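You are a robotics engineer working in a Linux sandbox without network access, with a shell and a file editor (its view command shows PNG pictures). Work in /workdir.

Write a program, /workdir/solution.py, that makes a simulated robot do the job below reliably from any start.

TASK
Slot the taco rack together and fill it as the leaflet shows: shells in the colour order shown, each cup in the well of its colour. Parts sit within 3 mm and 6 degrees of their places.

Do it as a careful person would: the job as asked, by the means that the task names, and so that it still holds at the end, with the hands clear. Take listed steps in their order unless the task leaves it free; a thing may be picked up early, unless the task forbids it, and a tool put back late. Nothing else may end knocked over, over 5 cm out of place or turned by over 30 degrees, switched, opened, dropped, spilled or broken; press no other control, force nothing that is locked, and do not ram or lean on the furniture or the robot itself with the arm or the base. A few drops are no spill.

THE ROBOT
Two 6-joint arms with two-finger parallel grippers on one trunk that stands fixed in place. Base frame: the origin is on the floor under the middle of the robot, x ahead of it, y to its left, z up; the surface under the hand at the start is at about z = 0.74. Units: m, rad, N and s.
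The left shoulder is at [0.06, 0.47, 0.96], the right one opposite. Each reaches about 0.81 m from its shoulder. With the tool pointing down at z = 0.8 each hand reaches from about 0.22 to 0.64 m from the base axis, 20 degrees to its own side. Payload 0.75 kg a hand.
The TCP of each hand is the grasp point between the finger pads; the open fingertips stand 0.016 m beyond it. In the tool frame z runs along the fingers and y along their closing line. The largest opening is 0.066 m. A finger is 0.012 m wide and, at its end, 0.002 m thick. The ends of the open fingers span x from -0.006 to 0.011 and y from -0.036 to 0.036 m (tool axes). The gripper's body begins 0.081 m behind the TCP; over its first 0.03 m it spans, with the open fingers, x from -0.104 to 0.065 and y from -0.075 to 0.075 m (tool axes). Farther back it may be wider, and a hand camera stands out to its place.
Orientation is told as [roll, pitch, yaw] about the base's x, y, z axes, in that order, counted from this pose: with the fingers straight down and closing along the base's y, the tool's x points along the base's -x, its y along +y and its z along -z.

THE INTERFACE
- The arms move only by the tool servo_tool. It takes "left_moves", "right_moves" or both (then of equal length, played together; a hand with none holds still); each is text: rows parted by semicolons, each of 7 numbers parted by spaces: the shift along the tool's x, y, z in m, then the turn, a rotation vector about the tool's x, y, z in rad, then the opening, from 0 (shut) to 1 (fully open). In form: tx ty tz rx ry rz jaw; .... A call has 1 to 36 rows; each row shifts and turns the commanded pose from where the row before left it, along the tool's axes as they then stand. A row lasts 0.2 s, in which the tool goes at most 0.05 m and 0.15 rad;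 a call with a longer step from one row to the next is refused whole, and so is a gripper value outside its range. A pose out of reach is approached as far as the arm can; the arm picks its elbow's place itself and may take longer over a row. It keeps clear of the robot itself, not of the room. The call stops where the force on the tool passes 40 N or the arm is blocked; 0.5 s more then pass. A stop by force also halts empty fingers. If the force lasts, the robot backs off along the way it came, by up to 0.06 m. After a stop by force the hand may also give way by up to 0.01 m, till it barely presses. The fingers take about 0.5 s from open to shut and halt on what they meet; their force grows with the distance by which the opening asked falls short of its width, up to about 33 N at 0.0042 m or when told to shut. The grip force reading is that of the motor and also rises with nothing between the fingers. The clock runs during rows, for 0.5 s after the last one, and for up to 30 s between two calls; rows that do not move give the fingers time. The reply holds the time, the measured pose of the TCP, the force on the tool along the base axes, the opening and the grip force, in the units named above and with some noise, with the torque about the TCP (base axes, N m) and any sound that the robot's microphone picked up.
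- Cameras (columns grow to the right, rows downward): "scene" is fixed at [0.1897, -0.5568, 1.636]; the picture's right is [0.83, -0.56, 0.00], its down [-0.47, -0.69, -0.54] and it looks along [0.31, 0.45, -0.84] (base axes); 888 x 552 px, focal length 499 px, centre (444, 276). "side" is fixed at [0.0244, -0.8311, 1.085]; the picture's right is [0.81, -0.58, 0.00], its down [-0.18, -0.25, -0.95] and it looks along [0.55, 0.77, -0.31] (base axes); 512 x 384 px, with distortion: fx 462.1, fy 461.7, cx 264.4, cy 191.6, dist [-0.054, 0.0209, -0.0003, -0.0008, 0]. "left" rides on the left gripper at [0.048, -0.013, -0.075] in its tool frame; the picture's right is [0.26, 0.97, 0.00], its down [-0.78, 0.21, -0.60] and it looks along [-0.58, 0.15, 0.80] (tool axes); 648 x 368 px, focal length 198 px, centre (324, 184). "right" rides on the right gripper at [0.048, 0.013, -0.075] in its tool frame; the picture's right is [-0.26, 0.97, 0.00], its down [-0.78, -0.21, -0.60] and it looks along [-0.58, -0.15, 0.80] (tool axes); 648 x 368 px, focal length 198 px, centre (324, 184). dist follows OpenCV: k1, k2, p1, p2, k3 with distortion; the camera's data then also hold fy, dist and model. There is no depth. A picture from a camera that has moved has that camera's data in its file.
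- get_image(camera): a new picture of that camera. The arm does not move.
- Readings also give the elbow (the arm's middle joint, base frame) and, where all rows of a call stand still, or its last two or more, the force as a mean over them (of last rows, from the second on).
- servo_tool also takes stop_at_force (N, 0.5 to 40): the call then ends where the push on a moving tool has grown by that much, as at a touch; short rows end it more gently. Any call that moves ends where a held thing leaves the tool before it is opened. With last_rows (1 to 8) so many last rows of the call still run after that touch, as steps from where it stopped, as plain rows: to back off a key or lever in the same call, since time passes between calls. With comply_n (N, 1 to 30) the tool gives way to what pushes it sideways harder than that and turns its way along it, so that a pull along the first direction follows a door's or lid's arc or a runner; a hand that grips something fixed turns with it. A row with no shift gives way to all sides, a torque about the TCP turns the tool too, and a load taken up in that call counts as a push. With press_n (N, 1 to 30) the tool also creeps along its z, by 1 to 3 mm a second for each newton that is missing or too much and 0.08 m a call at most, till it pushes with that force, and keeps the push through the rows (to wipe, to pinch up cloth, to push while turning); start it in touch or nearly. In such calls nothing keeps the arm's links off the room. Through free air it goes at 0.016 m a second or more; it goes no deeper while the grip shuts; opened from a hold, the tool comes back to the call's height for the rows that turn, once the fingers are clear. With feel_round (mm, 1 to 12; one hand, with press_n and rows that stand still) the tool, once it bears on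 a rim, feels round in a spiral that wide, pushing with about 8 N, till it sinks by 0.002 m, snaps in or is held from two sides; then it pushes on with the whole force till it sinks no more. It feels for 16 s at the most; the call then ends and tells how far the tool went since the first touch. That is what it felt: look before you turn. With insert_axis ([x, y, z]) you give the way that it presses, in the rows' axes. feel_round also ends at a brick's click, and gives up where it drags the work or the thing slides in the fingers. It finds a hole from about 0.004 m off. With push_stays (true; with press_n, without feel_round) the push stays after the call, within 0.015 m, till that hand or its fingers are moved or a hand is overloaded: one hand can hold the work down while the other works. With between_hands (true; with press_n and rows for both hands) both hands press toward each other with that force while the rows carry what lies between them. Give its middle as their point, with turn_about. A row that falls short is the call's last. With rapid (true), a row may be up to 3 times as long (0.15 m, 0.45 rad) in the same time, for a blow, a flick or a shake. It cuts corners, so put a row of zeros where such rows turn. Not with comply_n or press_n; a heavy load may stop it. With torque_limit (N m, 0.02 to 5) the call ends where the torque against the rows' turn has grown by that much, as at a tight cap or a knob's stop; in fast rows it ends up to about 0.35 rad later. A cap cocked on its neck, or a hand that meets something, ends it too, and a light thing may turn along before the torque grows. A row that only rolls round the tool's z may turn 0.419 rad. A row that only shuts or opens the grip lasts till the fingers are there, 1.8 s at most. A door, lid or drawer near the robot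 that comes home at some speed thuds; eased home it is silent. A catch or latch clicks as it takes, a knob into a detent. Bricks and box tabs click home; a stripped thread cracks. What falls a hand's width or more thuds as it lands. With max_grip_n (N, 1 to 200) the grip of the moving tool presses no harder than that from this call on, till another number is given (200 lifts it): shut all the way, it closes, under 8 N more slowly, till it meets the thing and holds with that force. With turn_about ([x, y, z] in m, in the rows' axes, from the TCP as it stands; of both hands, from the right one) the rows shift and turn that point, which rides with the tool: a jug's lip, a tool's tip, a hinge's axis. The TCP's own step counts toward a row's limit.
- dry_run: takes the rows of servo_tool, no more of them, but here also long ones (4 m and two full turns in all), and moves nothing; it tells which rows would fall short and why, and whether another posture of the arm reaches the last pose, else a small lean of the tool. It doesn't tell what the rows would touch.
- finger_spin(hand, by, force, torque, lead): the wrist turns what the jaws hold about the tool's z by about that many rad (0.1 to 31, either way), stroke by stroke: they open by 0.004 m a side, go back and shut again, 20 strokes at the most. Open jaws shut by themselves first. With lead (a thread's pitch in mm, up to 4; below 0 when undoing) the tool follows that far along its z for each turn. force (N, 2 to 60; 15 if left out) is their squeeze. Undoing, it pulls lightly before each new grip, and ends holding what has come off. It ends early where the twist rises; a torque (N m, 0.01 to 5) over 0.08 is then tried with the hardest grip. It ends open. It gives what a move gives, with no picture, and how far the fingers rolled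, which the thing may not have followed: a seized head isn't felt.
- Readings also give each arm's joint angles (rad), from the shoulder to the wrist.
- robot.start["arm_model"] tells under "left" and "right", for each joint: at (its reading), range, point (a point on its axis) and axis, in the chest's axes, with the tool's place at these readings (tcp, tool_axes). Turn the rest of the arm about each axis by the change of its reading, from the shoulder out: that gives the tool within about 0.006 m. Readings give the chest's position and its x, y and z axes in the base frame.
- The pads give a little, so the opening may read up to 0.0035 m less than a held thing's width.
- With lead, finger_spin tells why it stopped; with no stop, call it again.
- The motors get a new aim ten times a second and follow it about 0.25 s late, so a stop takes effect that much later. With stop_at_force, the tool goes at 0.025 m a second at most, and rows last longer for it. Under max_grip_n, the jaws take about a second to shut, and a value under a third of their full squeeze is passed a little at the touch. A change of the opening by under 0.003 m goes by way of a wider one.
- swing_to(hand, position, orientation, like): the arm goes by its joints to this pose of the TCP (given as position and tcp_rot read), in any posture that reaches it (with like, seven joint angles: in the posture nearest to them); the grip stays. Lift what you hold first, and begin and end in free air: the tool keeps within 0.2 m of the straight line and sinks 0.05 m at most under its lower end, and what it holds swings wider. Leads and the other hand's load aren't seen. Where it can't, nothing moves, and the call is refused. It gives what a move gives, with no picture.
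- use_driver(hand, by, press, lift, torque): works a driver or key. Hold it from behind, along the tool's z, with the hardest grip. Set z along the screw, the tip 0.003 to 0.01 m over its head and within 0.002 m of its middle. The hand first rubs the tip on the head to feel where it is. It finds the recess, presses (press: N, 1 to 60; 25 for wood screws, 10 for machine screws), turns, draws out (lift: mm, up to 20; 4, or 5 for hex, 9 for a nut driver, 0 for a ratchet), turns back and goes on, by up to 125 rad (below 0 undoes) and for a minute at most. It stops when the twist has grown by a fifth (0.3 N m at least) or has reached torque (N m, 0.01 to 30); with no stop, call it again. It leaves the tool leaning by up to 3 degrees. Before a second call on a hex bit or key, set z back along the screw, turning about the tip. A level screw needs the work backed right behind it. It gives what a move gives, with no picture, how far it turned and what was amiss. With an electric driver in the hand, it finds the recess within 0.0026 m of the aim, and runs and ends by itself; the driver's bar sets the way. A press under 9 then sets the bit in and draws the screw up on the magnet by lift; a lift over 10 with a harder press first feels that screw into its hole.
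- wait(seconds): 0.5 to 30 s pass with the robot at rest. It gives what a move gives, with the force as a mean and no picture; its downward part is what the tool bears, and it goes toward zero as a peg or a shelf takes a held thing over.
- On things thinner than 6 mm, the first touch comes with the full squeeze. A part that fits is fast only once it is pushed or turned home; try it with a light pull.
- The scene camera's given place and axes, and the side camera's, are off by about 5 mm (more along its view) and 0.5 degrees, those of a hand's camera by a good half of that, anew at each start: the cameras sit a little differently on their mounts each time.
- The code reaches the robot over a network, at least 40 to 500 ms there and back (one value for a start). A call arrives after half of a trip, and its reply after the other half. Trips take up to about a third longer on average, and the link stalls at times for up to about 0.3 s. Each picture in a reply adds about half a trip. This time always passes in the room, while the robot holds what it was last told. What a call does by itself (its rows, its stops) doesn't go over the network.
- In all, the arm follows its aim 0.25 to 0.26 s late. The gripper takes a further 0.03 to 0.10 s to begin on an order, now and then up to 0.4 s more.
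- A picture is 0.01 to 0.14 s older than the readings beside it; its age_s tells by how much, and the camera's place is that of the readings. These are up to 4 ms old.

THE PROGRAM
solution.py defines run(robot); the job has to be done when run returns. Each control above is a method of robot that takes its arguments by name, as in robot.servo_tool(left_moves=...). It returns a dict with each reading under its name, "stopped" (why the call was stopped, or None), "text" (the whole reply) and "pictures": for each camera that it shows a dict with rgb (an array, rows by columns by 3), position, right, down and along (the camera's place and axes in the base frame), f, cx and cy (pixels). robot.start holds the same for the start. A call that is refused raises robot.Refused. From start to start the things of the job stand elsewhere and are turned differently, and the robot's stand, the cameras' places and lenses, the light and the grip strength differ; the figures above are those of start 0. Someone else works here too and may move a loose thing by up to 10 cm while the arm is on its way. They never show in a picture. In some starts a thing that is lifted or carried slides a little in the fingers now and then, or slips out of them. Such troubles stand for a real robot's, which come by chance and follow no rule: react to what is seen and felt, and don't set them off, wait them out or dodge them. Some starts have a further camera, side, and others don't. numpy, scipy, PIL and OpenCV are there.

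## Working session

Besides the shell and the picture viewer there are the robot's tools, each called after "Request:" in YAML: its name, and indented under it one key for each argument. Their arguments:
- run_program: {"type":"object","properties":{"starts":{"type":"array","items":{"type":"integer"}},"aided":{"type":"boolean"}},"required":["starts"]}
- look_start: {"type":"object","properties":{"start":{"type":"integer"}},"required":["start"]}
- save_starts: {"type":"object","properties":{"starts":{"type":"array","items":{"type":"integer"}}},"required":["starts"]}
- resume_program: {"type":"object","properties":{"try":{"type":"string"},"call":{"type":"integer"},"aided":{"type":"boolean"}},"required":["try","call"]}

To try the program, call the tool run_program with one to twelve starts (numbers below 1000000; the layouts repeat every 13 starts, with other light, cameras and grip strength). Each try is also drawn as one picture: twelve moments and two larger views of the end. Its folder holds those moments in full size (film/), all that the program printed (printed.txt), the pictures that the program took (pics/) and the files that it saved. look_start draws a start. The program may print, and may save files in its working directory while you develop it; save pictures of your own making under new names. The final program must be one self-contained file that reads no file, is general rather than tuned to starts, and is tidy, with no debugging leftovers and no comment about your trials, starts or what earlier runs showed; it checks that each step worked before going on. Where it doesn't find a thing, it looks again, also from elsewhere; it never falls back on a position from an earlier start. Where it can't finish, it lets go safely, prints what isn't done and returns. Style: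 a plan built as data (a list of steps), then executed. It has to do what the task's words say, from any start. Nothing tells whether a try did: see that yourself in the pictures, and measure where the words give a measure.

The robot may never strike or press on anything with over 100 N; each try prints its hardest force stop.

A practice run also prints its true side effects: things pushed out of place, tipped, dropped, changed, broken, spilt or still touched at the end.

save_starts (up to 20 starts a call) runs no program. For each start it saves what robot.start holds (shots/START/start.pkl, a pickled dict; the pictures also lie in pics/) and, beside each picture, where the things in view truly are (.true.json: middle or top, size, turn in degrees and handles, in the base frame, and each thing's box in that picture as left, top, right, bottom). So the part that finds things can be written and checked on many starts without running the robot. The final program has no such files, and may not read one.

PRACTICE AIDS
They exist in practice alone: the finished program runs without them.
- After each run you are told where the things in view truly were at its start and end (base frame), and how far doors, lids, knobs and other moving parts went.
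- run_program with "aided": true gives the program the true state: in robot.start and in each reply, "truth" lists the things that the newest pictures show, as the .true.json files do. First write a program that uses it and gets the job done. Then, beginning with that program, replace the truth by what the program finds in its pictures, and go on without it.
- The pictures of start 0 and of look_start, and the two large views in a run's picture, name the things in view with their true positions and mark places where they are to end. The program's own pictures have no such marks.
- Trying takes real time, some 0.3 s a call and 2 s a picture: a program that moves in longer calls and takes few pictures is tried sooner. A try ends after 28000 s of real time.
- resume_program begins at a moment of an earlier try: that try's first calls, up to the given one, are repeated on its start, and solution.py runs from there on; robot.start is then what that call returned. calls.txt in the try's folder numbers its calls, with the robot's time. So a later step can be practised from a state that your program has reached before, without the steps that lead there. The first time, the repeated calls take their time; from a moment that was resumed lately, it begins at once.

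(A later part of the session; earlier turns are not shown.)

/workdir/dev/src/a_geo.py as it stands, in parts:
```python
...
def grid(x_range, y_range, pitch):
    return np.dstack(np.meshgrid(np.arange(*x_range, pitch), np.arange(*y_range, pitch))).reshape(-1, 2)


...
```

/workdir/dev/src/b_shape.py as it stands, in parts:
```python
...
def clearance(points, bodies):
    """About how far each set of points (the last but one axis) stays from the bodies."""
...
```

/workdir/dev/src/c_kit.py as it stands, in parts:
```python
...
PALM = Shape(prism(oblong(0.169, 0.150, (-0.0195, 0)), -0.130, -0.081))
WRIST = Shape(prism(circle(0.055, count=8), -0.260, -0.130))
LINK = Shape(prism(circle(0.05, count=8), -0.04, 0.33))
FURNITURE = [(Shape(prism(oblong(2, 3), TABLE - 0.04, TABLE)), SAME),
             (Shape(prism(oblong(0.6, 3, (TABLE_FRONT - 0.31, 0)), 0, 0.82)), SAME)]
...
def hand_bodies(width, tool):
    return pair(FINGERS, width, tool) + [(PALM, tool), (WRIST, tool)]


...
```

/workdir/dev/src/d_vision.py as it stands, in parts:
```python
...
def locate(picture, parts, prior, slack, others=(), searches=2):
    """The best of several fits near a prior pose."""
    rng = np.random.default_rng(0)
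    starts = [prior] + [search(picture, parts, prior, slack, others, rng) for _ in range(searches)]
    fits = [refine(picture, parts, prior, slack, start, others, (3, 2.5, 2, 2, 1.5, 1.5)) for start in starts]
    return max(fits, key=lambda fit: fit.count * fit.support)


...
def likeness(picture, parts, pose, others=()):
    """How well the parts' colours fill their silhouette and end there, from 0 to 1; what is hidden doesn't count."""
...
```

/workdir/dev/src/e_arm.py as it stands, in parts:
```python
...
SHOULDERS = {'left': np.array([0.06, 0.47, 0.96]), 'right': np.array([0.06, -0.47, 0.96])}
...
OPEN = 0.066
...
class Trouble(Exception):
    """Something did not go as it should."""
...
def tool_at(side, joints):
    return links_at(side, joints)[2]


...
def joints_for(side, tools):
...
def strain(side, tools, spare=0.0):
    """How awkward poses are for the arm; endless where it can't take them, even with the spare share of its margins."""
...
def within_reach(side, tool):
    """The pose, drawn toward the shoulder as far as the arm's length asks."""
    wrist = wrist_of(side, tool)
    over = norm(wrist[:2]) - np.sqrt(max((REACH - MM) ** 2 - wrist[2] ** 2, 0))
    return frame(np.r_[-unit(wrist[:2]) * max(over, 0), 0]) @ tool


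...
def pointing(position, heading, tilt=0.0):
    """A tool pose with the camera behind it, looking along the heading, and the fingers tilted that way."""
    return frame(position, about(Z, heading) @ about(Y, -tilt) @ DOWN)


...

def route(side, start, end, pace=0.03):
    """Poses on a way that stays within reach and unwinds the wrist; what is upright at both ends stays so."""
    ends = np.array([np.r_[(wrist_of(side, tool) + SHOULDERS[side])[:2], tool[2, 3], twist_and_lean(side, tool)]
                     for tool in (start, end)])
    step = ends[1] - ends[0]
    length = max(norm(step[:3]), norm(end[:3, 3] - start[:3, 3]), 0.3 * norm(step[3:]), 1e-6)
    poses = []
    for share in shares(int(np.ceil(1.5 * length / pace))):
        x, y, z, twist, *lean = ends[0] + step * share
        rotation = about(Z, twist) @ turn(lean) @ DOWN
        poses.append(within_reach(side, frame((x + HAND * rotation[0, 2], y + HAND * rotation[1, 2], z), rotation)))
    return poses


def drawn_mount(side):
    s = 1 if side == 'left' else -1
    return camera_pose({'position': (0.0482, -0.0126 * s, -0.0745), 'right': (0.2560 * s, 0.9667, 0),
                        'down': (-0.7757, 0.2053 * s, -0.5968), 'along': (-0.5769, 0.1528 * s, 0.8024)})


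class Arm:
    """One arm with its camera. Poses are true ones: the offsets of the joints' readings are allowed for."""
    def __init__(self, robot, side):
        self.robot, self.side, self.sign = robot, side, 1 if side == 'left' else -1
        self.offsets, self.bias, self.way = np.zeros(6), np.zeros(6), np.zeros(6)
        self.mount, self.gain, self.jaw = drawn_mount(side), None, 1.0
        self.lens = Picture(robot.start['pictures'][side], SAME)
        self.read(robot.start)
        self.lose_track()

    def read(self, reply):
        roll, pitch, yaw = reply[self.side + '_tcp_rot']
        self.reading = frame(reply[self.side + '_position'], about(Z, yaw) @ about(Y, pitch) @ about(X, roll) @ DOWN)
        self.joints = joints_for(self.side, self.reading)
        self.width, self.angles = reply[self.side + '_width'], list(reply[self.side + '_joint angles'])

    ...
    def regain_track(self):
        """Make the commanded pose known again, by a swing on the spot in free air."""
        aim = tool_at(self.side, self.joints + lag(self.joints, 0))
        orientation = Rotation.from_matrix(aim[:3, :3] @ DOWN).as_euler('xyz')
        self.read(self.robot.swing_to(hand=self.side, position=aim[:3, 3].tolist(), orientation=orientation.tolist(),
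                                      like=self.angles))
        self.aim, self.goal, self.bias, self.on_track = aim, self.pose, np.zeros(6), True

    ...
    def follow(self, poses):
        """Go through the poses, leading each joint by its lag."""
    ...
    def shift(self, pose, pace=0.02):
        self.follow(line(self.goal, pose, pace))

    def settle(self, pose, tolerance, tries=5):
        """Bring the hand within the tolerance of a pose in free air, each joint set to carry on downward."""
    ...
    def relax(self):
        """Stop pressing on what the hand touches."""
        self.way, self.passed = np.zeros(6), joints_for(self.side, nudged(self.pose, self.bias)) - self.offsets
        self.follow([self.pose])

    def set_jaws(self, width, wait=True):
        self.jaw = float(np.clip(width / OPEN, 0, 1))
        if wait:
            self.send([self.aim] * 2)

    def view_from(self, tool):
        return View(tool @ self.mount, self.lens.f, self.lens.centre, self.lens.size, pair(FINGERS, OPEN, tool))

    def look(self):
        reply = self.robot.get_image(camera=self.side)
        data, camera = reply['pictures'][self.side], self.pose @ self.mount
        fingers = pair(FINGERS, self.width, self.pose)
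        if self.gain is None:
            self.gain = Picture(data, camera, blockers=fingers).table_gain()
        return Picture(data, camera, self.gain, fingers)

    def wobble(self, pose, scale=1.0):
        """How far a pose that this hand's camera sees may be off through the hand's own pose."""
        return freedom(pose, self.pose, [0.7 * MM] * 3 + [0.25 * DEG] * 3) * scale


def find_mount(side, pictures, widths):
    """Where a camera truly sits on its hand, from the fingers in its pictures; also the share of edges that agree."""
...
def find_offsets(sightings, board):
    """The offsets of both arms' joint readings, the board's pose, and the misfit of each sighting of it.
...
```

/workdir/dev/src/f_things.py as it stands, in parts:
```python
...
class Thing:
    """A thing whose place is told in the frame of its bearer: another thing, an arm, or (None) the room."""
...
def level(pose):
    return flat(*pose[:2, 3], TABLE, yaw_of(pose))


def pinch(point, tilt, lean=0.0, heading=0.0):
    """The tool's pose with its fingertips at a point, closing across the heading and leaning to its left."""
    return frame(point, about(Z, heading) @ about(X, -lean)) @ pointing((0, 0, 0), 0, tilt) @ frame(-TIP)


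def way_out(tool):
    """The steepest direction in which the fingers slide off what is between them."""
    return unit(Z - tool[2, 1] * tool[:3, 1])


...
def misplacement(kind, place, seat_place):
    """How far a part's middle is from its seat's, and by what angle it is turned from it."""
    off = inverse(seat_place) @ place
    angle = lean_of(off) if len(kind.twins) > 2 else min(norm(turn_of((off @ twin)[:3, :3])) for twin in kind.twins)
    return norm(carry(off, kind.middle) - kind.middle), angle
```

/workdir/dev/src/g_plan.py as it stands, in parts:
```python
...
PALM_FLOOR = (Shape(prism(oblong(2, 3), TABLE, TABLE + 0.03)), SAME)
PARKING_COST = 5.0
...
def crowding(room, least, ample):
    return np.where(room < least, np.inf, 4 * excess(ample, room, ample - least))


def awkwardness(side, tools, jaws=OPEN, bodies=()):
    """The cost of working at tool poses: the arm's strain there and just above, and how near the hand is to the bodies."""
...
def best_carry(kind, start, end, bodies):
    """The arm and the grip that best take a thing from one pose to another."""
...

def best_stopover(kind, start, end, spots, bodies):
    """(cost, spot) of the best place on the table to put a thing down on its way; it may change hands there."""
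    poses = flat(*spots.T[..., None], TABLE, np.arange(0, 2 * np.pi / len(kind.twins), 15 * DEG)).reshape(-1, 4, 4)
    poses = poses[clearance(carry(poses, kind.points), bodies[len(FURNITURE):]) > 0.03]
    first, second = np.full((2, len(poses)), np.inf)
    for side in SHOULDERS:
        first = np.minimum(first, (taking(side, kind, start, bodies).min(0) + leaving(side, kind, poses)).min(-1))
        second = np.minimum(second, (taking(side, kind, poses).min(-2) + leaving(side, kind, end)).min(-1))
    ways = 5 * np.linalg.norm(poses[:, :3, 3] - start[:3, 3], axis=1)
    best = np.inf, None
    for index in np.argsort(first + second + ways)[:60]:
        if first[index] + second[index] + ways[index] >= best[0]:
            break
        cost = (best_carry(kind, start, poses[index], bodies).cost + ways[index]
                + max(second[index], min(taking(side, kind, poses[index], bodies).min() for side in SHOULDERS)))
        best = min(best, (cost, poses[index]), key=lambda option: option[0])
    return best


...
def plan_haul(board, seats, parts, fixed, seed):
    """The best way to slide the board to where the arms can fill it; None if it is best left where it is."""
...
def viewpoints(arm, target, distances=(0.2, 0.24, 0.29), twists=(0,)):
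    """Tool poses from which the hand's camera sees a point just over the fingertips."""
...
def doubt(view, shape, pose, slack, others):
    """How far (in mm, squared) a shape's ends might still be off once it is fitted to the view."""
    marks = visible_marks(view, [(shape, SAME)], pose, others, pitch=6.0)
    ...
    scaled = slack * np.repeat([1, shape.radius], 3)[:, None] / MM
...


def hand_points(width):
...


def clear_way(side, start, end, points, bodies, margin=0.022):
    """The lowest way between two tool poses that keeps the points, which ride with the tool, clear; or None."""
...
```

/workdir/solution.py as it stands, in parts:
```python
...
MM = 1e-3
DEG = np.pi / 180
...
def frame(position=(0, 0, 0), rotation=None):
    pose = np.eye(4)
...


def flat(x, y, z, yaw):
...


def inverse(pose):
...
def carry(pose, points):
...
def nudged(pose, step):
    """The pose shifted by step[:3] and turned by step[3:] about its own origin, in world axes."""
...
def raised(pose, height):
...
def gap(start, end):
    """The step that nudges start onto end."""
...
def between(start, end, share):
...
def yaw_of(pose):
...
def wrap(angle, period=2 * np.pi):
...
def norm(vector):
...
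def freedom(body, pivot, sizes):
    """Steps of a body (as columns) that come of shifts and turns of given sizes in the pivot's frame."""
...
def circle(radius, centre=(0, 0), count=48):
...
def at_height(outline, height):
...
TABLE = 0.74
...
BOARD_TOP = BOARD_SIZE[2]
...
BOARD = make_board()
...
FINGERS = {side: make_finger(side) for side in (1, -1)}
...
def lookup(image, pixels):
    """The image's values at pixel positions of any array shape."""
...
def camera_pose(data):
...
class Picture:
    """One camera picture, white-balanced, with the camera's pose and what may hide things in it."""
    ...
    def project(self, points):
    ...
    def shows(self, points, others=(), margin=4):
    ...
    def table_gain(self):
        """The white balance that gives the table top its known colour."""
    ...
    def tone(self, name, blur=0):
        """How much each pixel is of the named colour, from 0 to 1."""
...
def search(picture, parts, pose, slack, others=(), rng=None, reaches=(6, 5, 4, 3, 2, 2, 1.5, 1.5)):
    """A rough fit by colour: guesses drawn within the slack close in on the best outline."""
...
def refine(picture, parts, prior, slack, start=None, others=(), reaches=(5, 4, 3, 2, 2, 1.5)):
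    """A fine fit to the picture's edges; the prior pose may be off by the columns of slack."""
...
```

View /workdir/dev/v/plan.png

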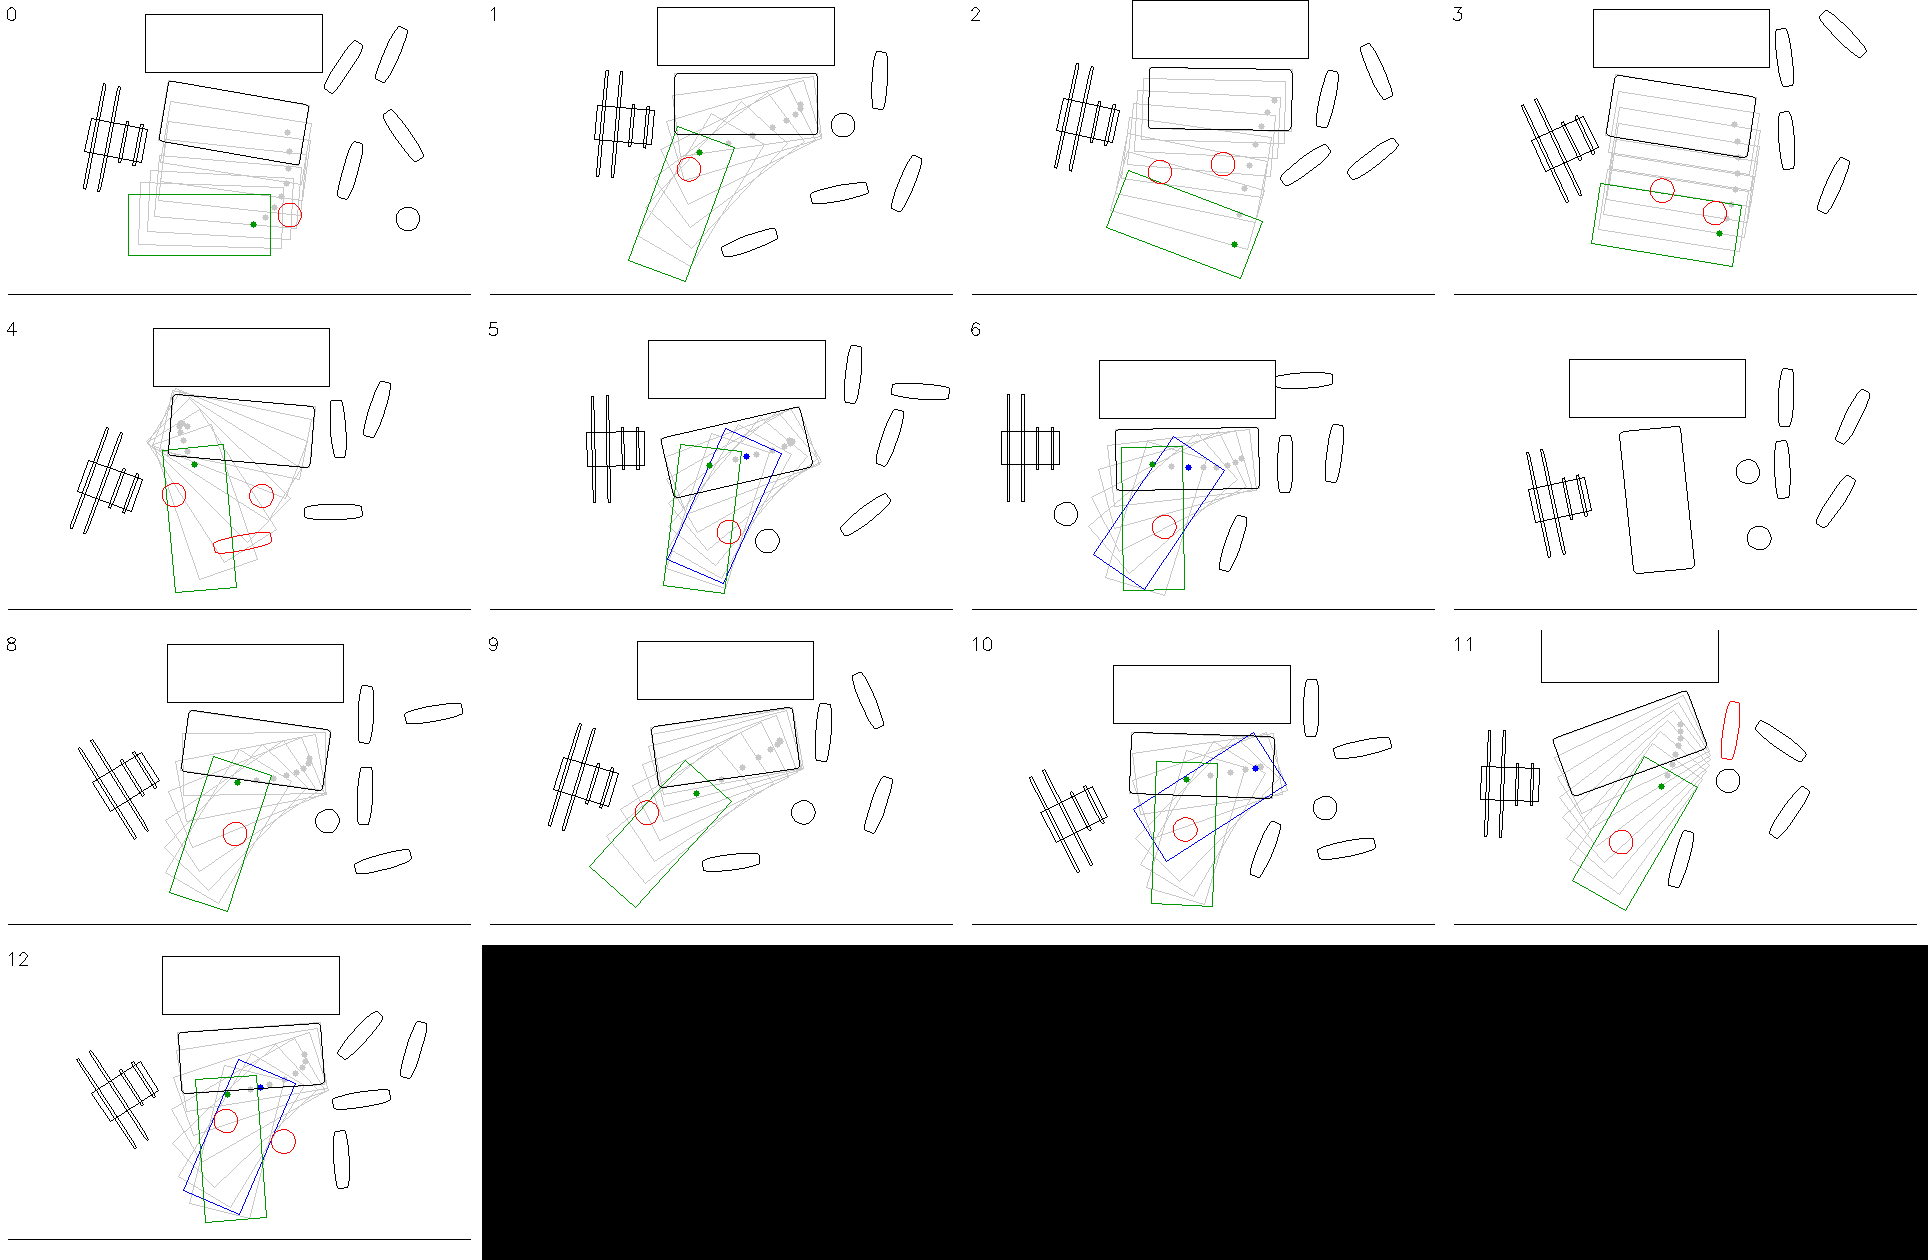

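```bash
cd /workdir/dev && cat > src/h_bench.py <<'E'


# ---------------------------------------------------------------- knowing the table and moving over it

REGION = grid((0.17, 0.86), (-0.62, 0.5), 6 * MM)
PARKS = [(0.22, 0.42, 1.0), (0.24, 0.17, 1.04)]
SURE, LIKELY = 0.55, 0.38
ROUGHLY = np.array([7 * MM, 7 * MM, 0, 0, 0, 3 * DEG])
NEARLY = np.array([2 * MM, 2 * MM, 0, 0, 0, 0.8 * DEG])


class Bench:
    """The arms and the things, with the means to look at them and to move among them."""

    def __init__(self, robot):
        self.robot = robot
        self.arms = {side: Arm(robot, side) for side in SHOULDERS}
        self.board, self.holder, self.leaflet = Thing(BOARD_KIND), Thing(HOLDER_KIND), Thing(LEAFLET_KIND)
        self.parts = [Thing(kind, frame((0, y, 6 * MM)), self.holder) for kind, y in HOLDER_STOCK]
        self.parts += [Thing(kind) for kind in LOOSE_STOCK]
        self.things = [self.board, self.holder, self.leaflet] + self.parts
        self.scene_pose = camera_pose(robot.start['pictures']['scene'])
        self.scene, self.decoys = None, []

    def other(self, arm):
        return next(other for other in self.arms.values() if other is not arm)

    def load(self, arm):
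        return next((thing for thing in self.parts if thing.bearer is arm), None)

    def bodies(self, *without):
        return [thing.body for thing in self.things if thing not in without]

    def group(self, root):
        """The things that rest on a thing, with itself."""
        return [thing for thing in self.things if thing.root is root]

    def outline(self, root):
        return [(thing.kind.shape, inverse(root.pose) @ thing.pose) for thing in self.group(root) if len(thing.kind.shape.tone)]

    # ------------------------------------------------------------ moving

    def way_to(self, arm, goal, bodies=()):
        load, points = self.load(arm), hand_points(max(arm.width, arm.jaw * OPEN))
        if load:
            points = np.vstack([points, carry(load.place, load.kind.points)])
        unsure = any(thing.lost for thing in self.things)
        floor = [(PALM_FLOOR[0], raised(SAME, 0.05))] if unsure else []
        bodies = [*FURNITURE, *floor, *self.bodies(load), *bodies]
        return clear_way(arm.side, arm.goal, goal, points, bodies), points

    def in_the_way(self, other, poses, points):
        return clearance(carry(np.array(poses), points), other.bodies).min() < 0.02

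    def travel(self, arm, goal, then=()):
        """Take a hand to a pose through free air; the other arm makes room for that, and for the poses after it."""
        way, points = self.way_to(arm, goal)
        if way is None:
            raise Trouble(f'the {arm.side} arm has no clear way')
        other = self.other(arm)
        if self.in_the_way(other, [*way[len(way) // 2:], *then], points) and not self.load(other):
            self.park(other)
        arm.follow(way)

    def park(self, arm, spot=PARKS[0]):
        goal = pointing(np.multiply(spot, (1, arm.sign, 1)), 0)
        if norm(gap(arm.goal, goal)) > 0.01:
            arm.follow(self.way_to(arm, goal)[0] or route(arm.side, arm.goal, goal))
        if not arm.on_track:
            arm.regain_track()

    def clear_viewpoints(self, arm, tools, bodies=()):
        """(cost, tool) of those viewpoints that the arm can take with room to spare, the easiest first."""
        bodies = [*FURNITURE, *self.bodies(), *bodies]
        costs = strain(arm.side, tools) + 4 * np.linalg.norm(tools[:, :3, 3] - arm.goal[:3, 3], axis=1)
        able = np.isfinite(costs)
        costs[able] += crowding(clearance(carry(tools[able], hand_points(OPEN)), bodies), 0.025, 0.045)
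        return [(costs[index], tools[index]) for index in np.argsort(costs) if np.isfinite(costs[index])]

    def watch(self, arm, thing, pose, bodies=()):
        """Put a hand where its camera best sees a thing at a pose, and the board; tells whether there is such a place."""
        others = [*self.bodies(thing, self.board), *self.other(arm).bodies]
        slack = freedom(pose, pose, [2 * MM, 1 * MM, 2 * MM, 1 * DEG, 2 * DEG, 0.5 * DEG])
        tools = np.array([*viewpoints(arm, carry(pose, thing.kind.middle)), arm.goal])
        options = []
        for cost, tool in self.clear_viewpoints(arm, tools, [*bodies, *self.other(arm).bodies])[:50]:
            view = arm.view_from(tool)
            doubts = (doubt(view, thing.kind.shape, pose, slack, others)
                      + doubt(view, BOARD, self.board.pose, arm.wobble(self.board.pose, 2), [*others, (thing.kind.shape, pose)]))
            options.append((cost + 6 * doubts, tool))
        for _, tool in sorted(options, key=lambda option: option[0])[:8]:
            arm.set_jaws(OPEN, wait=False)
            way, points = self.way_to(arm, tool)
            if way and not self.in_the_way(self.other(arm), way, points):
                arm.follow(way)
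                return True
        return False

    # ------------------------------------------------------------ finding things

    def overview(self, data=None):
        data = data or self.robot.get_image(camera='scene')['pictures']['scene']
        arms = [body for arm in self.arms.values() for body in arm.bodies]
        self.scene = Picture(data, self.scene_pose, Picture(data, self.scene_pose, blockers=arms).table_gain(), arms)
        return self.scene

    def candidates(self, picture, thing, region=REGION):
        """(merit, pose) of the places where a picture may show a thing that stands on the table."""
        kind = thing.kind
        others = [other.body for other in self.things if not other.root.lost and other.root is not thing]
        yaws = (-0.5, 0.5) if thing is self.leaflet else (0, 2 * np.pi / len(kind.twins))
        found = spot(picture, self.outline(thing), [(STANDING, yaws)], kind.key, region, others, 5 if kind.stands else 3)
        if kind.stands:
            ring = at_height(circle(0.038), 0.03)
            found = [(merit * (1 - lookup(picture.tone('wood'), picture.project(carry(pose, ring))).mean()), pose)
                     for merit, pose in found]
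        return [(merit, level(pose)) for merit, pose in found]

    def vacant(self, thing, pose):
        """Whether a thing could stand at a pose: no other is known there, and it was not looked for there in vain."""
        middle = carry(pose, [thing.kind.middle[:2].tolist() + [0.01]])
        known = [other.body for other in self.things if not other.root.lost and other.root is not thing]
        return (clearance(middle, known) > 5 * MM
                and not any(kind is thing.kind and norm(place[:2, 3] - pose[:2, 3]) < 0.03 for kind, place in self.decoys))

    def outlooks(self):
        """Pictures of the table, from ever more places."""
        for park in PARKS:
            for arm in self.arms.values():
                self.park(arm, park)
            yield self.overview()
        for arm in self.arms.values():
            self.park(arm)
        for arm, (x, y, heading) in itertools.product(self.arms.values(), ((0.42, 0.36, 0), (0.33, 0.14, -0.6))):
            if not self.load(arm):
                arm.set_jaws(OPEN, wait=False)
                self.travel(arm, pointing((x, y * arm.sign, 0.98), heading * arm.sign, 40 * DEG))
                yield arm.look()

    def survey(self):
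        """Find all the things whose places are not known."""
        seen = {thing.kind: [] for thing in self.things if thing.lost}
        if not seen:
            return
        for count, picture in enumerate(self.outlooks()):
            for kind, found in seen.items():
                missing = [thing for thing in self.things if thing.lost and thing.kind is kind]
                if missing:
                    found += self.candidates(picture, missing[0])
                for thing in missing:
                    merit, pose = max((place for place in found if self.vacant(thing, place[1])),
                                      key=lambda place: place[0], default=(0, None))
                    if merit > (LIKELY if count else SURE):
                        thing.place, thing.lost = pose, False
            if not any(thing.lost for thing in self.things):
                return
        raise Trouble('not found: ' + ', '.join(thing.kind.name for thing in self.things if thing.lost))

    def fit_near(self, arm, picture, thing, guess, sizes, wobble=1.0):
        """(merit, fit) of a standing thing, with all that rests on it, near a guess in a hand's picture."""
        parts, others = self.outline(thing), self.bodies(*self.group(thing)) + self.other(arm).bodies
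        slack = np.c_[freedom(guess, guess, sizes), arm.wobble(guess, wobble)]
        fit = locate(picture, parts, guess, slack, others)
        return np.sqrt(fit.support * likeness(picture, parts, fit.pose, others)), fit

    def sight(self, arm, picture, thing, sizes, wobble=1.0):
        """Place a standing thing by a hand's picture, which is searched if the thing isn't where it was."""
        last = level(thing.pose)
        merit, fit = self.fit_near(arm, picture, thing, last, sizes, wobble)
        if merit < SURE:
            nearby = REGION[np.linalg.norm(REGION - carry(last, thing.kind.key[1])[:2], axis=1) < 0.15]
            guesses = [pose for _, pose in self.candidates(picture, thing, nearby) if self.vacant(thing, pose)]
            fits = [self.fit_near(arm, picture, thing, guess, ROUGHLY, wobble) for guess in guesses]
            merit, fit = max([(merit, fit), *fits], key=lambda option: option[0])
        if merit < LIKELY:
            thing.lost = True
            raise Trouble(f'the {thing.kind.name} is not where it was')
        thing.place = fit.pose
        return gap(last, fit.pose)

    # ------------------------------------------------------------ measuring

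    def anchor(self, arm, picture):
        """Place the board by a hand's picture, where that shows enough of it."""
        board, others = level(self.board.pose), self.bodies(self.board) + self.other(arm).bodies
        fit = locate(picture, [(BOARD, SAME)], board, np.c_[freedom(board, board, NEARLY), arm.wobble(board, 1.5)], others)
        if fit.support > 0.55 and fit.count > 25:
            self.board.place = fit.pose
            return True
        return False

    def pictures_of_rack(self, arms):
        """A picture from each hand, placed so that all agree on the board as the last one sees it."""
        pictures = []
        for arm in arms:
            picture = arm.look()
            if not self.anchor(arm, picture) and arm is not arms[-1]:
                if norm(self.sight(arm, picture, self.board, ROUGHLY)[:2]) > 0.01:
                    raise Trouble('the board has been moved')
            picture.blockers += self.other(arm).bodies
            pictures.append((picture, inverse(self.board.pose) @ picture.pose))
        for picture, place in pictures:
            picture.pose = self.board.pose @ place
        return [picture for picture, _ in pictures]

    def measure(self, thing, pictures, slack):
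        """Place a part by pictures, the most telling first; returns how well it fits that one."""
        parts, others, best = [(thing.kind.shape, SAME)], self.bodies(thing), (-1, None)
        for widening in (1, 3):
            fit = locate(pictures[0], parts, thing.pose, slack * widening, others)
            best = max(best, (fit.support if fit.count > 15 else 0, fit), key=lambda option: option[0])
            if best[0] > 0.65:
                break
        support, fit = best
        if support > LIKELY:
            for picture in pictures[1:]:
                fit = refine(picture, parts, fit.pose, np.linalg.cholesky(fit.spread), others=others, reaches=(3, 2, 2, 1.5))
            thing.put(fit.pose, thing.bearer)
        return support

    # ------------------------------------------------------------ calibration

    def calibration_views(self, arm):
        """Five poses that show the board, as unlike in their joint angles as can be had with ease."""
        tools = np.vstack([viewpoints(arm, carry(self.board.pose, (x, 0, BOARD_TOP)), (0.22, 0.28), (-30, 0, 30))
                           for x in (-0.08, 0.08)])
        tools = tools[carry(tools, hand_points(OPEN))[..., 2].min(1) > TABLE + 0.085]
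        costs, tools = map(np.array, zip(*self.clear_viewpoints(arm, tools)))
        joints, chosen = joints_for(arm.side, tools) * (3, 2, 2, 1, 1.5, 0.7), [costs.argmin()]
        while len(chosen) < 5:
            chosen.append((np.linalg.norm(joints[:, None] - joints[chosen], axis=2).min(1) - 0.15 * costs).argmax())
        return tools[chosen[:1] + sorted(chosen[1:], key=lambda index: joints[index, 5])]

    def calibrate_camera(self, arm):
        self.travel(arm, pointing((0.26, 0.33 * arm.sign, 0.90), -0.9 * arm.sign))
        pictures, widths = [], []
        for width in (OPEN / 2, OPEN):
            arm.set_jaws(width)
            pictures.append(arm.look())
            widths.append(arm.width)
        arm.mount = find_mount(arm.side, pictures, widths)[0]

    def calibrate(self):
        """Find how the cameras sit and how far the joints' readings are off, from pictures of the board."""
        seen_from_afar, sightings = self.board.pose, []
        for arm in self.arms.values():
            self.calibrate_camera(arm)
            for count, tool in enumerate(self.calibration_views(arm)):
                self.travel(arm, tool)
                board = self.board.pose
                self.sight(arm, arm.look(), self.board, ROUGHLY, wobble=(10, 6, 4, 3, 3)[count])
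                sightings.append((arm.side, arm.joints, inverse(arm.pose) @ self.board.pose))
                offsets, self.board.place, misfits = find_offsets(sightings, level(board))
                for each in self.arms.values():
                    each.offsets, each.goal = offsets[each.side], tool_at(each.side, joints_for(each.side, each.goal)
                                                                          + offsets[each.side] - each.offsets)
            self.park(arm)
        if np.sort(misfits)[-2] > 3:
            raise Trouble('the views of the board disagree')
        board, picture = self.board.pose, self.overview()
        slack = freedom(board, self.scene_pose, [8 * MM, 8 * MM, 15 * MM] + [0.7 * DEG] * 3)
        fits = [refine(picture, [(BOARD, SAME)], board, slack, start) for start in
                (seen_from_afar, search(picture, [(BOARD, SAME)], board, slack))]
        self.scene_pose = board @ inverse(max(fits, key=lambda fit: fit.count).pose) @ self.scene_pose
        for thing in self.things:
            thing.lost = thing.bearer is None and thing is not self.board
E
cat > src/i_job.py <<'E'


# ---------------------------------------------------------------- the job

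SPOTS = grid((0.24, 0.5), (-0.42, 0.43), 0.025)
WIGGLE = np.array([(0, 1.5), (0, -1.5), (1.5, 0), (-1.5, 0), (0, 0)]) * MM
GOOD_ENOUGH = (2.3 * MM, 4.8 * DEG)


class Job(Bench):
    def __init__(self, robot):
        super().__init__(robot)
        self.filled = {}
        self.hauls = 0

    def open_seats(self):
        return [seat for seat in SEATS if seat.name not in self.filled]

    def spare_parts(self):
        return [thing for thing in self.parts if thing not in self.filled.values()]

    # ------------------------------------------------------------ taking and leaving

    def close_in(self, arm, thing, grip, jaws, top):
        """Bring the open fingers to a grip on a thing, looking at it from above and from just over its top."""
        root, tool = thing.root, thing.pose @ grip
        arm.set_jaws(OPEN, wait=False)
        self.travel(arm, within_reach(arm.side, raised(tool @ frame((0.02, 0, -0.04)), 0.06)), [tool])
        moved = self.sight(arm, arm.look(), root, ROUGHLY)
        if norm(moved[:2]) > 0.02 or abs(moved[5]) * (len(root.kind.twins) < 3) > 10 * DEG:
            raise Trouble(f'the {root.kind.name} has been moved')
        out = way_out(tool) * (top + 0.012 - carry(grip, TIP)[2])
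        arm.set_jaws(jaws, wait=False)
        for _ in range(3):
            above = frame(out) @ thing.pose @ grip
            arm.shift(above)
            picture = arm.look()
            moved = self.sight(arm, picture, root, NEARLY)
            if norm(moved[:2]) > 0.02:
                raise Trouble(f'the {root.kind.name} has been moved')
            if thing is not root:
                self.measure(thing, [picture], freedom(thing.pose, thing.pose, [2 * MM, 0.7 * MM, 0.5 * MM, DEG, 0.3 * DEG, 0.3 * DEG]))
            if norm(moved[:2]) < 5 * MM:
                break
        tool = thing.pose @ grip
        arm.settle(frame(out) @ tool, 1.2 * MM)
        arm.shift(tool, 0.008)
        if norm(gap(arm.pose, tool)[:3]) > 5 * MM:
            arm.shift(frame(out) @ tool)
            raise Trouble(f'the fingers met something on the way to the {thing.kind.name}')

    def holds(self, arm, thing):
        return thing.kind.widths[0] < arm.width < thing.kind.widths[1]

    def pick(self, thing, choice):
        arm, kind = self.arms[choice.side], thing.kind
        self.close_in(arm, thing, choice.tool, kind.jaws, 2 * kind.middle[2])
        arm.set_jaws(0)
        if not self.holds(arm, thing):
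            raise Trouble(f'the fingers missed the {kind.name}')
        thing.place, thing.bearer = inverse(kind.grips.held[choice.grip]), arm
        arm.shift(within_reach(arm.side, raised(arm.goal, 0.04)), 0.01)
        self.measure(thing, [arm.look()], self.slack_in_hand(arm, thing))
        return arm

    def slack_in_hand(self, arm, thing):
        pads = frame(carry(arm.pose, TIP), arm.pose[:3, :3])
        return np.c_[freedom(thing.pose, pads, [2 * MM, 0.4 * MM, 2 * MM, 1.2 * DEG, 3 * DEG, 0.8 * DEG]), arm.wobble(thing.pose, 0.4)]

    def best_twin(self, arm, thing, pose):
        """The pose, or its twin, at which the arm best leaves what it holds."""
        poses = pose @ thing.kind.twins
        costs = awkwardness(arm.side, poses @ inverse(thing.place), thing.kind.release, FURNITURE + self.bodies(thing))
        if np.isinf(costs.min()):
            costs = strain(arm.side, poses @ inverse(thing.place), spare=0.5)
        if np.isinf(costs.min()):
            raise Trouble(f'the {arm.side} arm cannot leave the {thing.kind.name} there')
        return poses[costs.argmin()]

    def let_go(self, arm, thing, bearer):
        arm.relax()
        thing.put(thing.pose, bearer)
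        arm.set_jaws(thing.kind.release)
        arm.shift(within_reach(arm.side, frame(way_out(arm.goal) * 0.045) @ arm.goal), 0.008)

    def put_down(self, arm, thing, pose):
        tool = self.best_twin(arm, thing, pose) @ inverse(thing.place)
        self.travel(arm, raised(tool, 0.025), [tool])
        arm.shift(raised(tool, -3 * MM), 0.006)
        self.let_go(arm, thing, None)
        thing.place = level(thing.place)

    def stop_over(self, thing, end, reserved=()):
        """(cost, spot) of the best bare place on the table for a thing on its way to a pose."""
        ring = np.vstack([circle(radius, count=12) for radius in (0.03, 0.06)])
        points = np.array([at_height(ring + spot, TABLE) for spot in SPOTS])
        bare = lookup(self.scene.tone('table'), self.scene.project(points)) > 0.3
        bare |= ~self.scene.shows(points.reshape(-1, 3)).reshape(bare.shape)
        bodies = FURNITURE + self.bodies(thing)
        return best_stopover(thing.kind, thing.pose, end, SPOTS[bare.mean(1) > 0.85], bodies, reserved)

    def move_aside(self, thing, spot):
        arm = self.pick(thing, best_carry(thing.kind, thing.pose, spot, FURNITURE + self.bodies(thing)))
        self.put_down(arm, thing, spot)

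    # ------------------------------------------------------------ sliding the board

    def pull(self, haul):
        arm, (grip, jaws, _) = self.arms[haul.side], haul.pinch
        self.close_in(arm, self.board, grip, jaws, BOARD_TOP + 0.01)
        if norm(gap(self.board.pose, haul.way[0])[:2]) < 0.01:
            arm.set_jaws(0)
            if not 0.012 < arm.width < 0.032:
                raise Trouble('the fingers missed the board')
            if self.in_the_way(self.other(arm), haul.way @ grip, hand_points(jaws)):
                self.park(self.other(arm))
            for leg in np.array_split(haul.way[1:haul.steps + 1], (haul.steps + 4) // 5):
                stops = [arm.goal, *(leg @ grip)]
                arm.follow([pose for a, b in zip(stops, stops[1:]) for pose in steady_line(a, b, 0.009)])
                self.board.place = level(arm.pose @ inverse(grip))
                self.sight(arm, arm.look(), self.board, NEARLY * (1, 1, 0, 0, 0, 4))
                if np.linalg.norm(carry(self.board.pose, BOARD.corners) - carry(leg[-1], BOARD.corners), axis=1).max() > 0.025:
                    break
            arm.relax()
            arm.set_jaws(jaws)
        arm.shift(within_reach(arm.side, raised(arm.goal, 0.08)))
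        arm.set_jaws(OPEN)
        self.sight(arm, arm.look(), self.board, ROUGHLY)

    def bring_board(self):
        """Slide the board to where the arms can fill it, first moving aside what stands in its way."""
        for _ in range(8):
            self.hauls += 1
            haul = plan_haul(self.board, self.open_seats(), self.spare_parts(), [self.holder, self.leaflet], self.hauls)
            if haul is None:
                return
            for thing in haul.in_the_way:
                seat = next(seat for seat in SEATS if seat.kind is thing.kind)
                spot = self.stop_over(thing, haul.way[-1] @ seat.place, [(BOARD, pose) for pose in haul.way])[1]
                if spot is None:
                    raise Trouble(f'there is no room to move the {thing.kind.name} aside')
                self.move_aside(thing, spot)
            self.pull(haul)

    # ------------------------------------------------------------ setting parts in

    def fetch(self, seat):
        """Take a part for a seat, by way of a stop on the table if that is much easier; returns the arm that has it."""
        end = self.board.pose @ seat.place
        things = [thing for thing in self.spare_parts() if thing.kind is seat.kind]
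        things = [thing for thing in things if thing.bearer is self.board] or things
        options = [(best_carry(seat.kind, thing.pose, end, FURNITURE + self.bodies(thing)), thing) for thing in things]
        choice, thing = min(options, key=lambda option: option[0].cost)
        if choice.cost > 2 * PARKING_COST and seat.kind.stands:
            (cost, spot), other = min(((self.stop_over(thing, end), thing) for thing in things), key=lambda option: option[0][0])
            if cost + PARKING_COST < choice.cost:
                thing = other
                self.move_aside(thing, spot)
                choice = best_carry(seat.kind, thing.pose, end, FURNITURE + self.bodies(thing))
        if np.isinf(choice.cost):
            self.bring_board()
            raise Trouble(f'no arm could take a {seat.kind.name} to its place')
        return self.pick(thing, choice)

    def check_load(self, arm, thing, watchers):
        """Measure where the held part is; returns its pose in the board's frame."""
        pictures = self.pictures_of_rack([*watchers, arm])
        if self.measure(thing, pictures, self.slack_in_hand(arm, thing)) < LIKELY and watchers:
            raise Trouble(f'the {thing.kind.name} does not show in the fingers')
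        return inverse(self.board.pose) @ thing.pose

    def tool_for(self, thing, place):
        return self.board.pose @ place @ inverse(thing.place)

    def line_up(self, arm, thing, watchers, place):
        self.check_load(arm, thing, watchers)
        for _ in range(3):
            arm.settle(self.tool_for(thing, place), 0.7 * MM)
            seen = self.check_load(arm, thing, watchers)
            miss = carry(inverse(place) @ seen, thing.kind.sole) - thing.kind.sole
            if abs(miss[:, :2]).max() < 1.3 * MM and np.ptp(miss[:, 2]) < 3 * MM:
                return

    def lower(self, arm, thing, watchers, place):
        """Take a part down through its stages, wiggling it where it catches; tells whether it went all the way."""
        def sunk(stage):
            return carry(inverse(place) @ self.check_load(arm, thing, watchers), thing.kind.sole)[:, 2].max() < stage.gate

        def go(offsets, pace):
            stops = [arm.goal] + [self.tool_for(thing, place @ offset) for offset in offsets]
            arm.follow([pose for a, b in zip(stops, stops[1:]) for pose in steady_line(a, b, pace)])

        for stage in thing.kind.stages:
            go(stage.way, 3 * MM)
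            if not sunk(stage):
                sole = carry(inverse(self.board.pose @ place) @ thing.pose, thing.kind.sole)[:, 2].mean()
                go([frame((x, y, max(sole - 6 * MM, stage.way[-1][2, 3]))) for x, y in WIGGLE] + [stage.way[-1]], 1 * MM)
                if not sunk(stage):
                    return False
        return True

    def set_in(self, arm, thing, seat):
        """Set the held part in its seat, with the other hand's camera watching, and let it go there."""
        kind = thing.kind
        place = inverse(self.board.pose) @ self.best_twin(arm, thing, self.board.pose @ seat.place)
        tools = [self.tool_for(thing, place @ offset) for offset in (raised(kind.hover, 0.015), SAME)]
        self.travel(arm, tools[0], tools)
        sweep = [body for tool in (tools[1], raised(tools[0], 0.03)) for body in hand_bodies(kind.release, tool)]
        watcher = self.other(arm)
        watchers = [watcher] if self.watch(watcher, thing, self.board.pose @ place @ between(SAME, kind.hover, 0.5), sweep) else []
        for _ in range(4):
            self.line_up(arm, thing, watchers, place @ kind.hover)
            if self.lower(arm, thing, watchers, place):
                distance, angle = misplacement(kind, inverse(self.board.pose) @ thing.pose, place)
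                if distance < GOOD_ENOUGH[0] and angle < GOOD_ENOUGH[1]:
                    self.let_go(arm, thing, self.board)
                    return watchers
            arm.shift(raised(arm.goal, kind.hover[2, 3] + 5 * MM), 0.008)
        raise Trouble(f'the {kind.name} would not go in')

    def sits(self, thing, seat, pictures):
        sizes = [1.5 * MM, 1.5 * MM, 1.5 * MM, 2 * DEG, 1.5 * DEG, 1 * DEG]
        support = self.measure(thing, pictures, freedom(thing.pose, thing.pose @ frame(thing.kind.middle), sizes))
        distance, angle = misplacement(thing.kind, thing.place, seat.place)
        return support > LIKELY and distance < GOOD_ENOUGH[0] and angle < GOOD_ENOUGH[1]

    def install(self, seat):
        holding = [arm for arm in self.arms.values() if self.load(arm)]
        if holding and self.load(holding[0]).kind is not seat.kind:
            raise Trouble('a hand is not free')
        arm = holding[0] if holding else self.fetch(seat)
        thing = self.load(arm)
        watchers = self.set_in(arm, thing, seat)
        if not self.sits(thing, seat, self.pictures_of_rack([*watchers, arm])):
            raise Trouble(f'the {thing.kind.name} does not sit well')
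        self.filled[seat.name] = thing

    def withdraw(self):
        for arm in self.arms.values():
            self.park(arm)

    def recover(self):
        """After trouble, get the hands into free air and note what they still hold."""
        for arm in self.arms.values():
            load = self.load(arm)
            if load and not self.holds(arm, load):
                load.put(level(load.pose), None)
                load.lost, load = True, None
            if not load and arm.jaw == 0:
                arm.set_jaws(arm.width + 0.01)
            rise = TABLE + 0.11 - carry(arm.pose, TIP)[2]
            if rise > 0:
                arm.shift(within_reach(arm.side, raised(arm.goal, rise)), 0.012)
            if not arm.on_track:
                arm.regain_track()


Step = namedtuple('Step', 'name action arguments', defaults=[()])
TRIES = 5
PLAN = [
    Step('calibrate on the board', Job.calibrate),
    Step('bring the board within reach', Job.bring_board),
    *(Step(f'set in {seat.name}', Job.install, (seat,)) for seat in SEATS),
    Step('take the hands away', Job.withdraw),
]


def carry_out(job, step):
    """Do a step, trying again after trouble; tells whether it was done."""
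    for attempt in range(TRIES):
        try:
            if attempt:
                job.recover()
            job.survey()
            step.action(job, *step.arguments)
            return True
        except (Trouble, job.robot.Refused) as trouble:
            print(f'{step.name}: {trouble}')
    return False


def run(robot):
    job = Job(robot)
    for index, step in enumerate(PLAN):
        if not carry_out(job, step):
            print('Not done: ' + '; '.join(step.name for step in PLAN[index:]))
            return
    print('The taco rack is built and filled.')
E
python - <<'E'
p='src/g_plan.py'; s=open(p).read()
s=s.replace("def best_stopover(kind, start, end, spots, bodies):","def best_stopover(kind, start, end, spots, bodies, reserved):")
s=s.replace("bodies[len(FURNITURE):]) > 0.03]","[*bodies[len(FURNITURE):], *reserved]) > 0.035]")
open(p,'w').write(s)
p='src/e_arm.py'; s=open(p).read()
s=s.replace('''def route(side''','''def steady_line(start, end, pace):
    """Poses on the straight way between two, evenly spaced."""
    step = gap(start, end)
    count = int(np.ceil(max(norm(step[:3]), 0.15 * norm(step[3:]), 1e-6) / pace))
    return [nudged(start, step * (index + 1) / count) for index in range(count)]


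def route(side''')
open(p,'w').write(s)
E
cat > hook.py <<'E'


# ---------------------------------------------------------------- development harness
import pickle, time, traceback, builtins
np.set_printoptions(linewidth=220, suppress=True, precision=1)
LOG, NOTES, CALLS, STATE, VIEWS = [], [], [0], {'truth': [], 'clock': 0, 'job': None}, []
STOP_AFTER = None


def note(*a):
    NOTES.append('[%d %.0fs] ' % (CALLS[0], STATE['clock']) + ' '.join(('%.2f' % x) if isinstance(x, float) else str(x) for x in a))


def print(*a):
    note('PRINT', *a); builtins.print(*a)


class Spy:
    def __init__(s, robot):
        s.robot, s.start, s.Refused = robot, robot.start, robot.Refused
        LOG.append(('start', {}, robot.start))

    def __getattr__(s, name):
        def call(**k):
            r = getattr(s.robot, name)(**k)
            CALLS[0] += 1
            STATE['clock'] = r.get('clock', STATE['clock'])
            if name == 'get_image': STATE['truth'] = r.get('truth') or []
            if r.get('stopped'): note('STOPPED', r['stopped'])
            for l in r['text'].split('\n'):
                if 'sound' in l or 'heard' in l: note('SOUND', l)
            keep = dict(r)
            if r.get('pictures'):
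                keep['pictures'] = {c: {**d, 'rgb': cv2.imencode('.png', np.asarray(d['rgb']))[1]} for c, d in r['pictures'].items()}
            LOG.append((name, k, keep))
            return r
        return call


TRUE_NAME = {'board': 'taco board', 'holder': 'slotted holder', 'yellow shell': 'taco shell', 'purple shell': 'taco shell',
             'red cup': 'salsa cup', 'green cup': 'guacamole cup'}


def tpose(t):
    y = t['yaw'] * DEG + (np.pi / 2 if t['name'] in ('cross foot', 'taco shell', 'slotted holder') else 0)
    return flat(*t['centre'], y)


def versus(thing, pose=None):
    """estimate minus truth, in the thing's axes"""
    pose = thing.pose if pose is None else pose
    c = pose @ frame(thing.kind.middle)
    ts = [t for t in STATE['truth'] if t['name'] == TRUE_NAME.get(thing.kind.name, thing.kind.name)]
    if not ts: return 'T?'
    t = min(ts, key=lambda t: norm(c[:3, 3] - t['centre']))
    d = (c[:3, 3] - t['centre']) @ c[:3, :3]
    return 'T%s y%.0f t%s' % (np.round(d * 1e3).astype(int), wrap(yaw_of(c) - yaw_of(tpose(t)), np.pi) / DEG * (len(thing.kind.twins) < 3), t['tilt'])


def show(step):
    return '%s%s' % (step[:3] * 1e3, step[3:] / DEG)


def spy_on(owner, name, after, before=None):
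    inner = getattr(owner, name) if not isinstance(owner, dict) else owner[name]
    def outer(*a, **k):
        token = before(*a, **k) if before else None
        r = inner(*a, **k)
        after(r, token, *a, **k)
        return r
    if isinstance(owner, dict): owner[name] = outer
    else: setattr(owner, name, outer)


def snap(job, picture, thing, tag):
    pictures = picture if isinstance(picture, list) else [picture]
    for p in pictures:
        VIEWS.append(dict(call=p.call, camera=p.camera, pose=p.pose.copy(), gain=p.gain_, tag=tag, thing=job.things.index(thing),
                          blockers=[([k for k, s in NAMED.items() if s is sh][0], q) for sh, q in p.blockers],
                          things=[(t.kind.name, t.pose.copy()) for t in job.things]))


NAMED = {'f1': FINGERS[1], 'f-1': FINGERS[-1], 'palm': PALM, 'wrist': WRIST, 'link': LINK}
G_ = globals()
nothing = lambda *a, **k: None
def tagpic(r, _, arm):
    r.call, r.camera, r.gain_ = CALLS[0], arm.side, arm.gain
spy_on(Arm, 'look', tagpic)
spy_on(Job, '__init__', lambda r, _, job, robot: STATE.update(job=job))
spy_on(Bench, 'candidates', lambda r, _, job, pic, th, *a: note('  cand', th.kind.name, ' | '.join('%.2f %s %s' % (m, np.round(p[:2, 3] * 100).astype(int), versus(th, p)) for m, p in sorted(r, key=lambda o: -o[0]) if m > .2)))
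spy_on(Bench, 'fit_near', lambda r, _, job, arm, pic, th, guess, *a: note('  fit', arm.side[0], th.kind.name, 'merit', float(r[0]), 'sup', r[1].support, r[1].count, show(gap(guess, r[1].pose)), versus(th, r[1].pose)))
spy_on(Bench, 'sight', lambda r, _, job, arm, pic, th, *a, **k: snap(job, pic, th, 'sight'))
spy_on(Bench, 'anchor', lambda r, old, job, arm, pic: r or note('  anchor failed', arm.side))
def after_measure(r, old, job, th, pics, slack):
    snap(job, pics, th, 'measure')
    near = min((s for s in SEATS if s.kind is th.kind), key=lambda s: norm((job.board.pose @ s.place)[:3, 3] - th.pose[:3, 3]))
    off = min((gap(SAME, inverse(job.board.pose @ near.place @ tw) @ th.pose) for tw in th.kind.twins), key=lambda g: norm(g[3:]))
    note('  meas', th.kind.name, len(pics), 'sup', float(r), 'd', show(gap(SAME, inverse(old) @ th.place)), ('seat ' + show(off)) if norm(off[:3]) < .08 else '', versus(th), 'B', versus(job.board))
spy_on(Bench, 'measure', after_measure, lambda job, th, *a: th.place)
spy_on(Arm, 'settle', lambda r, c, arm, pose, *a: note('  settle', arm.side[0], CALLS[0] - c, show(gap(pose, arm.pose)), 'bias', show(arm.bias)), lambda *a: CALLS[0])
spy_on(Arm, 'set_jaws', lambda r, _, arm, w, **k: w == 0 and note('  shut', arm.width * 1e3, show(gap(arm.goal, arm.pose))))
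spy_on(G_, 'find_mount', lambda r, _, side, *a: note('mount', side, float(r[1]), show(gap(drawn_mount(side), r[0]))))
spy_on(G_, 'find_offsets', lambda r, _, s, b: len(s) % 5 or note('offsets', r[0]['left'] * 1e3, r[0]['right'] * 1e3, r[2]))
spy_on(G_, 'plan_haul', lambda r, _, *a: note('haul', r and (round(float(r.cost), 1), r.way[-1][:2, 3] * 100, round(yaw_of(r.way[-1]) / DEG), r.side, r.pinch[1:], int(r.steps), [t.kind.name for t in r.in_the_way])))
spy_on(Job, 'pick', nothing, lambda job, th, c: note('pick', th.kind.name, c.side, 'cost', float(c.cost), 'grip', int(c.grip), th.pose[:2, 3] * 100))
spy_on(Job, 'put_down', nothing, lambda job, arm, th, p: note('put down', th.kind.name, p[:2, 3] * 100))
spy_on(Job, 'let_go', nothing, lambda job, arm, th, p: note('let go'))
spy_on(Job, 'lower', lambda r, *a: note('lowered', r), lambda *a: note('lower'))
spy_on(Bench, 'watch', lambda r, _, job, arm, th, pose, *a: note('watch', r, 'range', norm((arm.pose @ arm.mount)[:3, 3] - pose[:3, 3]), carry(inverse(pose), (arm.pose @ arm.mount)[:3, 3]) * 100))
def before_step(job, step):
    note('STEP', step.name)
    if STOP_AFTER is not None and PLAN.index(step) > STOP_AFTER: raise SystemExit
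spy_on(G_, 'carry_out', nothing, before_step)
real_run = run


def run(robot):
    t = time.time()
    try:
        real_run(Spy(robot))
    except SystemExit:
        pass
    except Exception:
        note(traceback.format_exc())
        builtins.print(traceback.format_exc()[-500:])
    note('wall %.0f cpu %.0f' % (time.time() - t, time.process_time()))
    builtins.print(NOTES[-1])
    if not G_.get('REPLAY'):
        pickle.dump(LOG, open('log.pkl', 'wb'))
        pickle.dump(VIEWS, open('views.pkl', 'wb'))
        open('notes.txt', 'w').write('\n'.join(NOTES) + '\n')
E
cat > build.sh <<'E'
#!/bin/bash
cd /workdir/dev
if [ "$1" = final ]; then cat src/*.py > ../solution.py; else cat src/*.py hook.py "$@" > ../solution.py; fi
python -m py_compile ../solution.py && wc -l ../solution.py; rm -rf ../__pycache__
E
chmod +x build.sh; ./build.sh
```

```text
1937 ../solution.py
```

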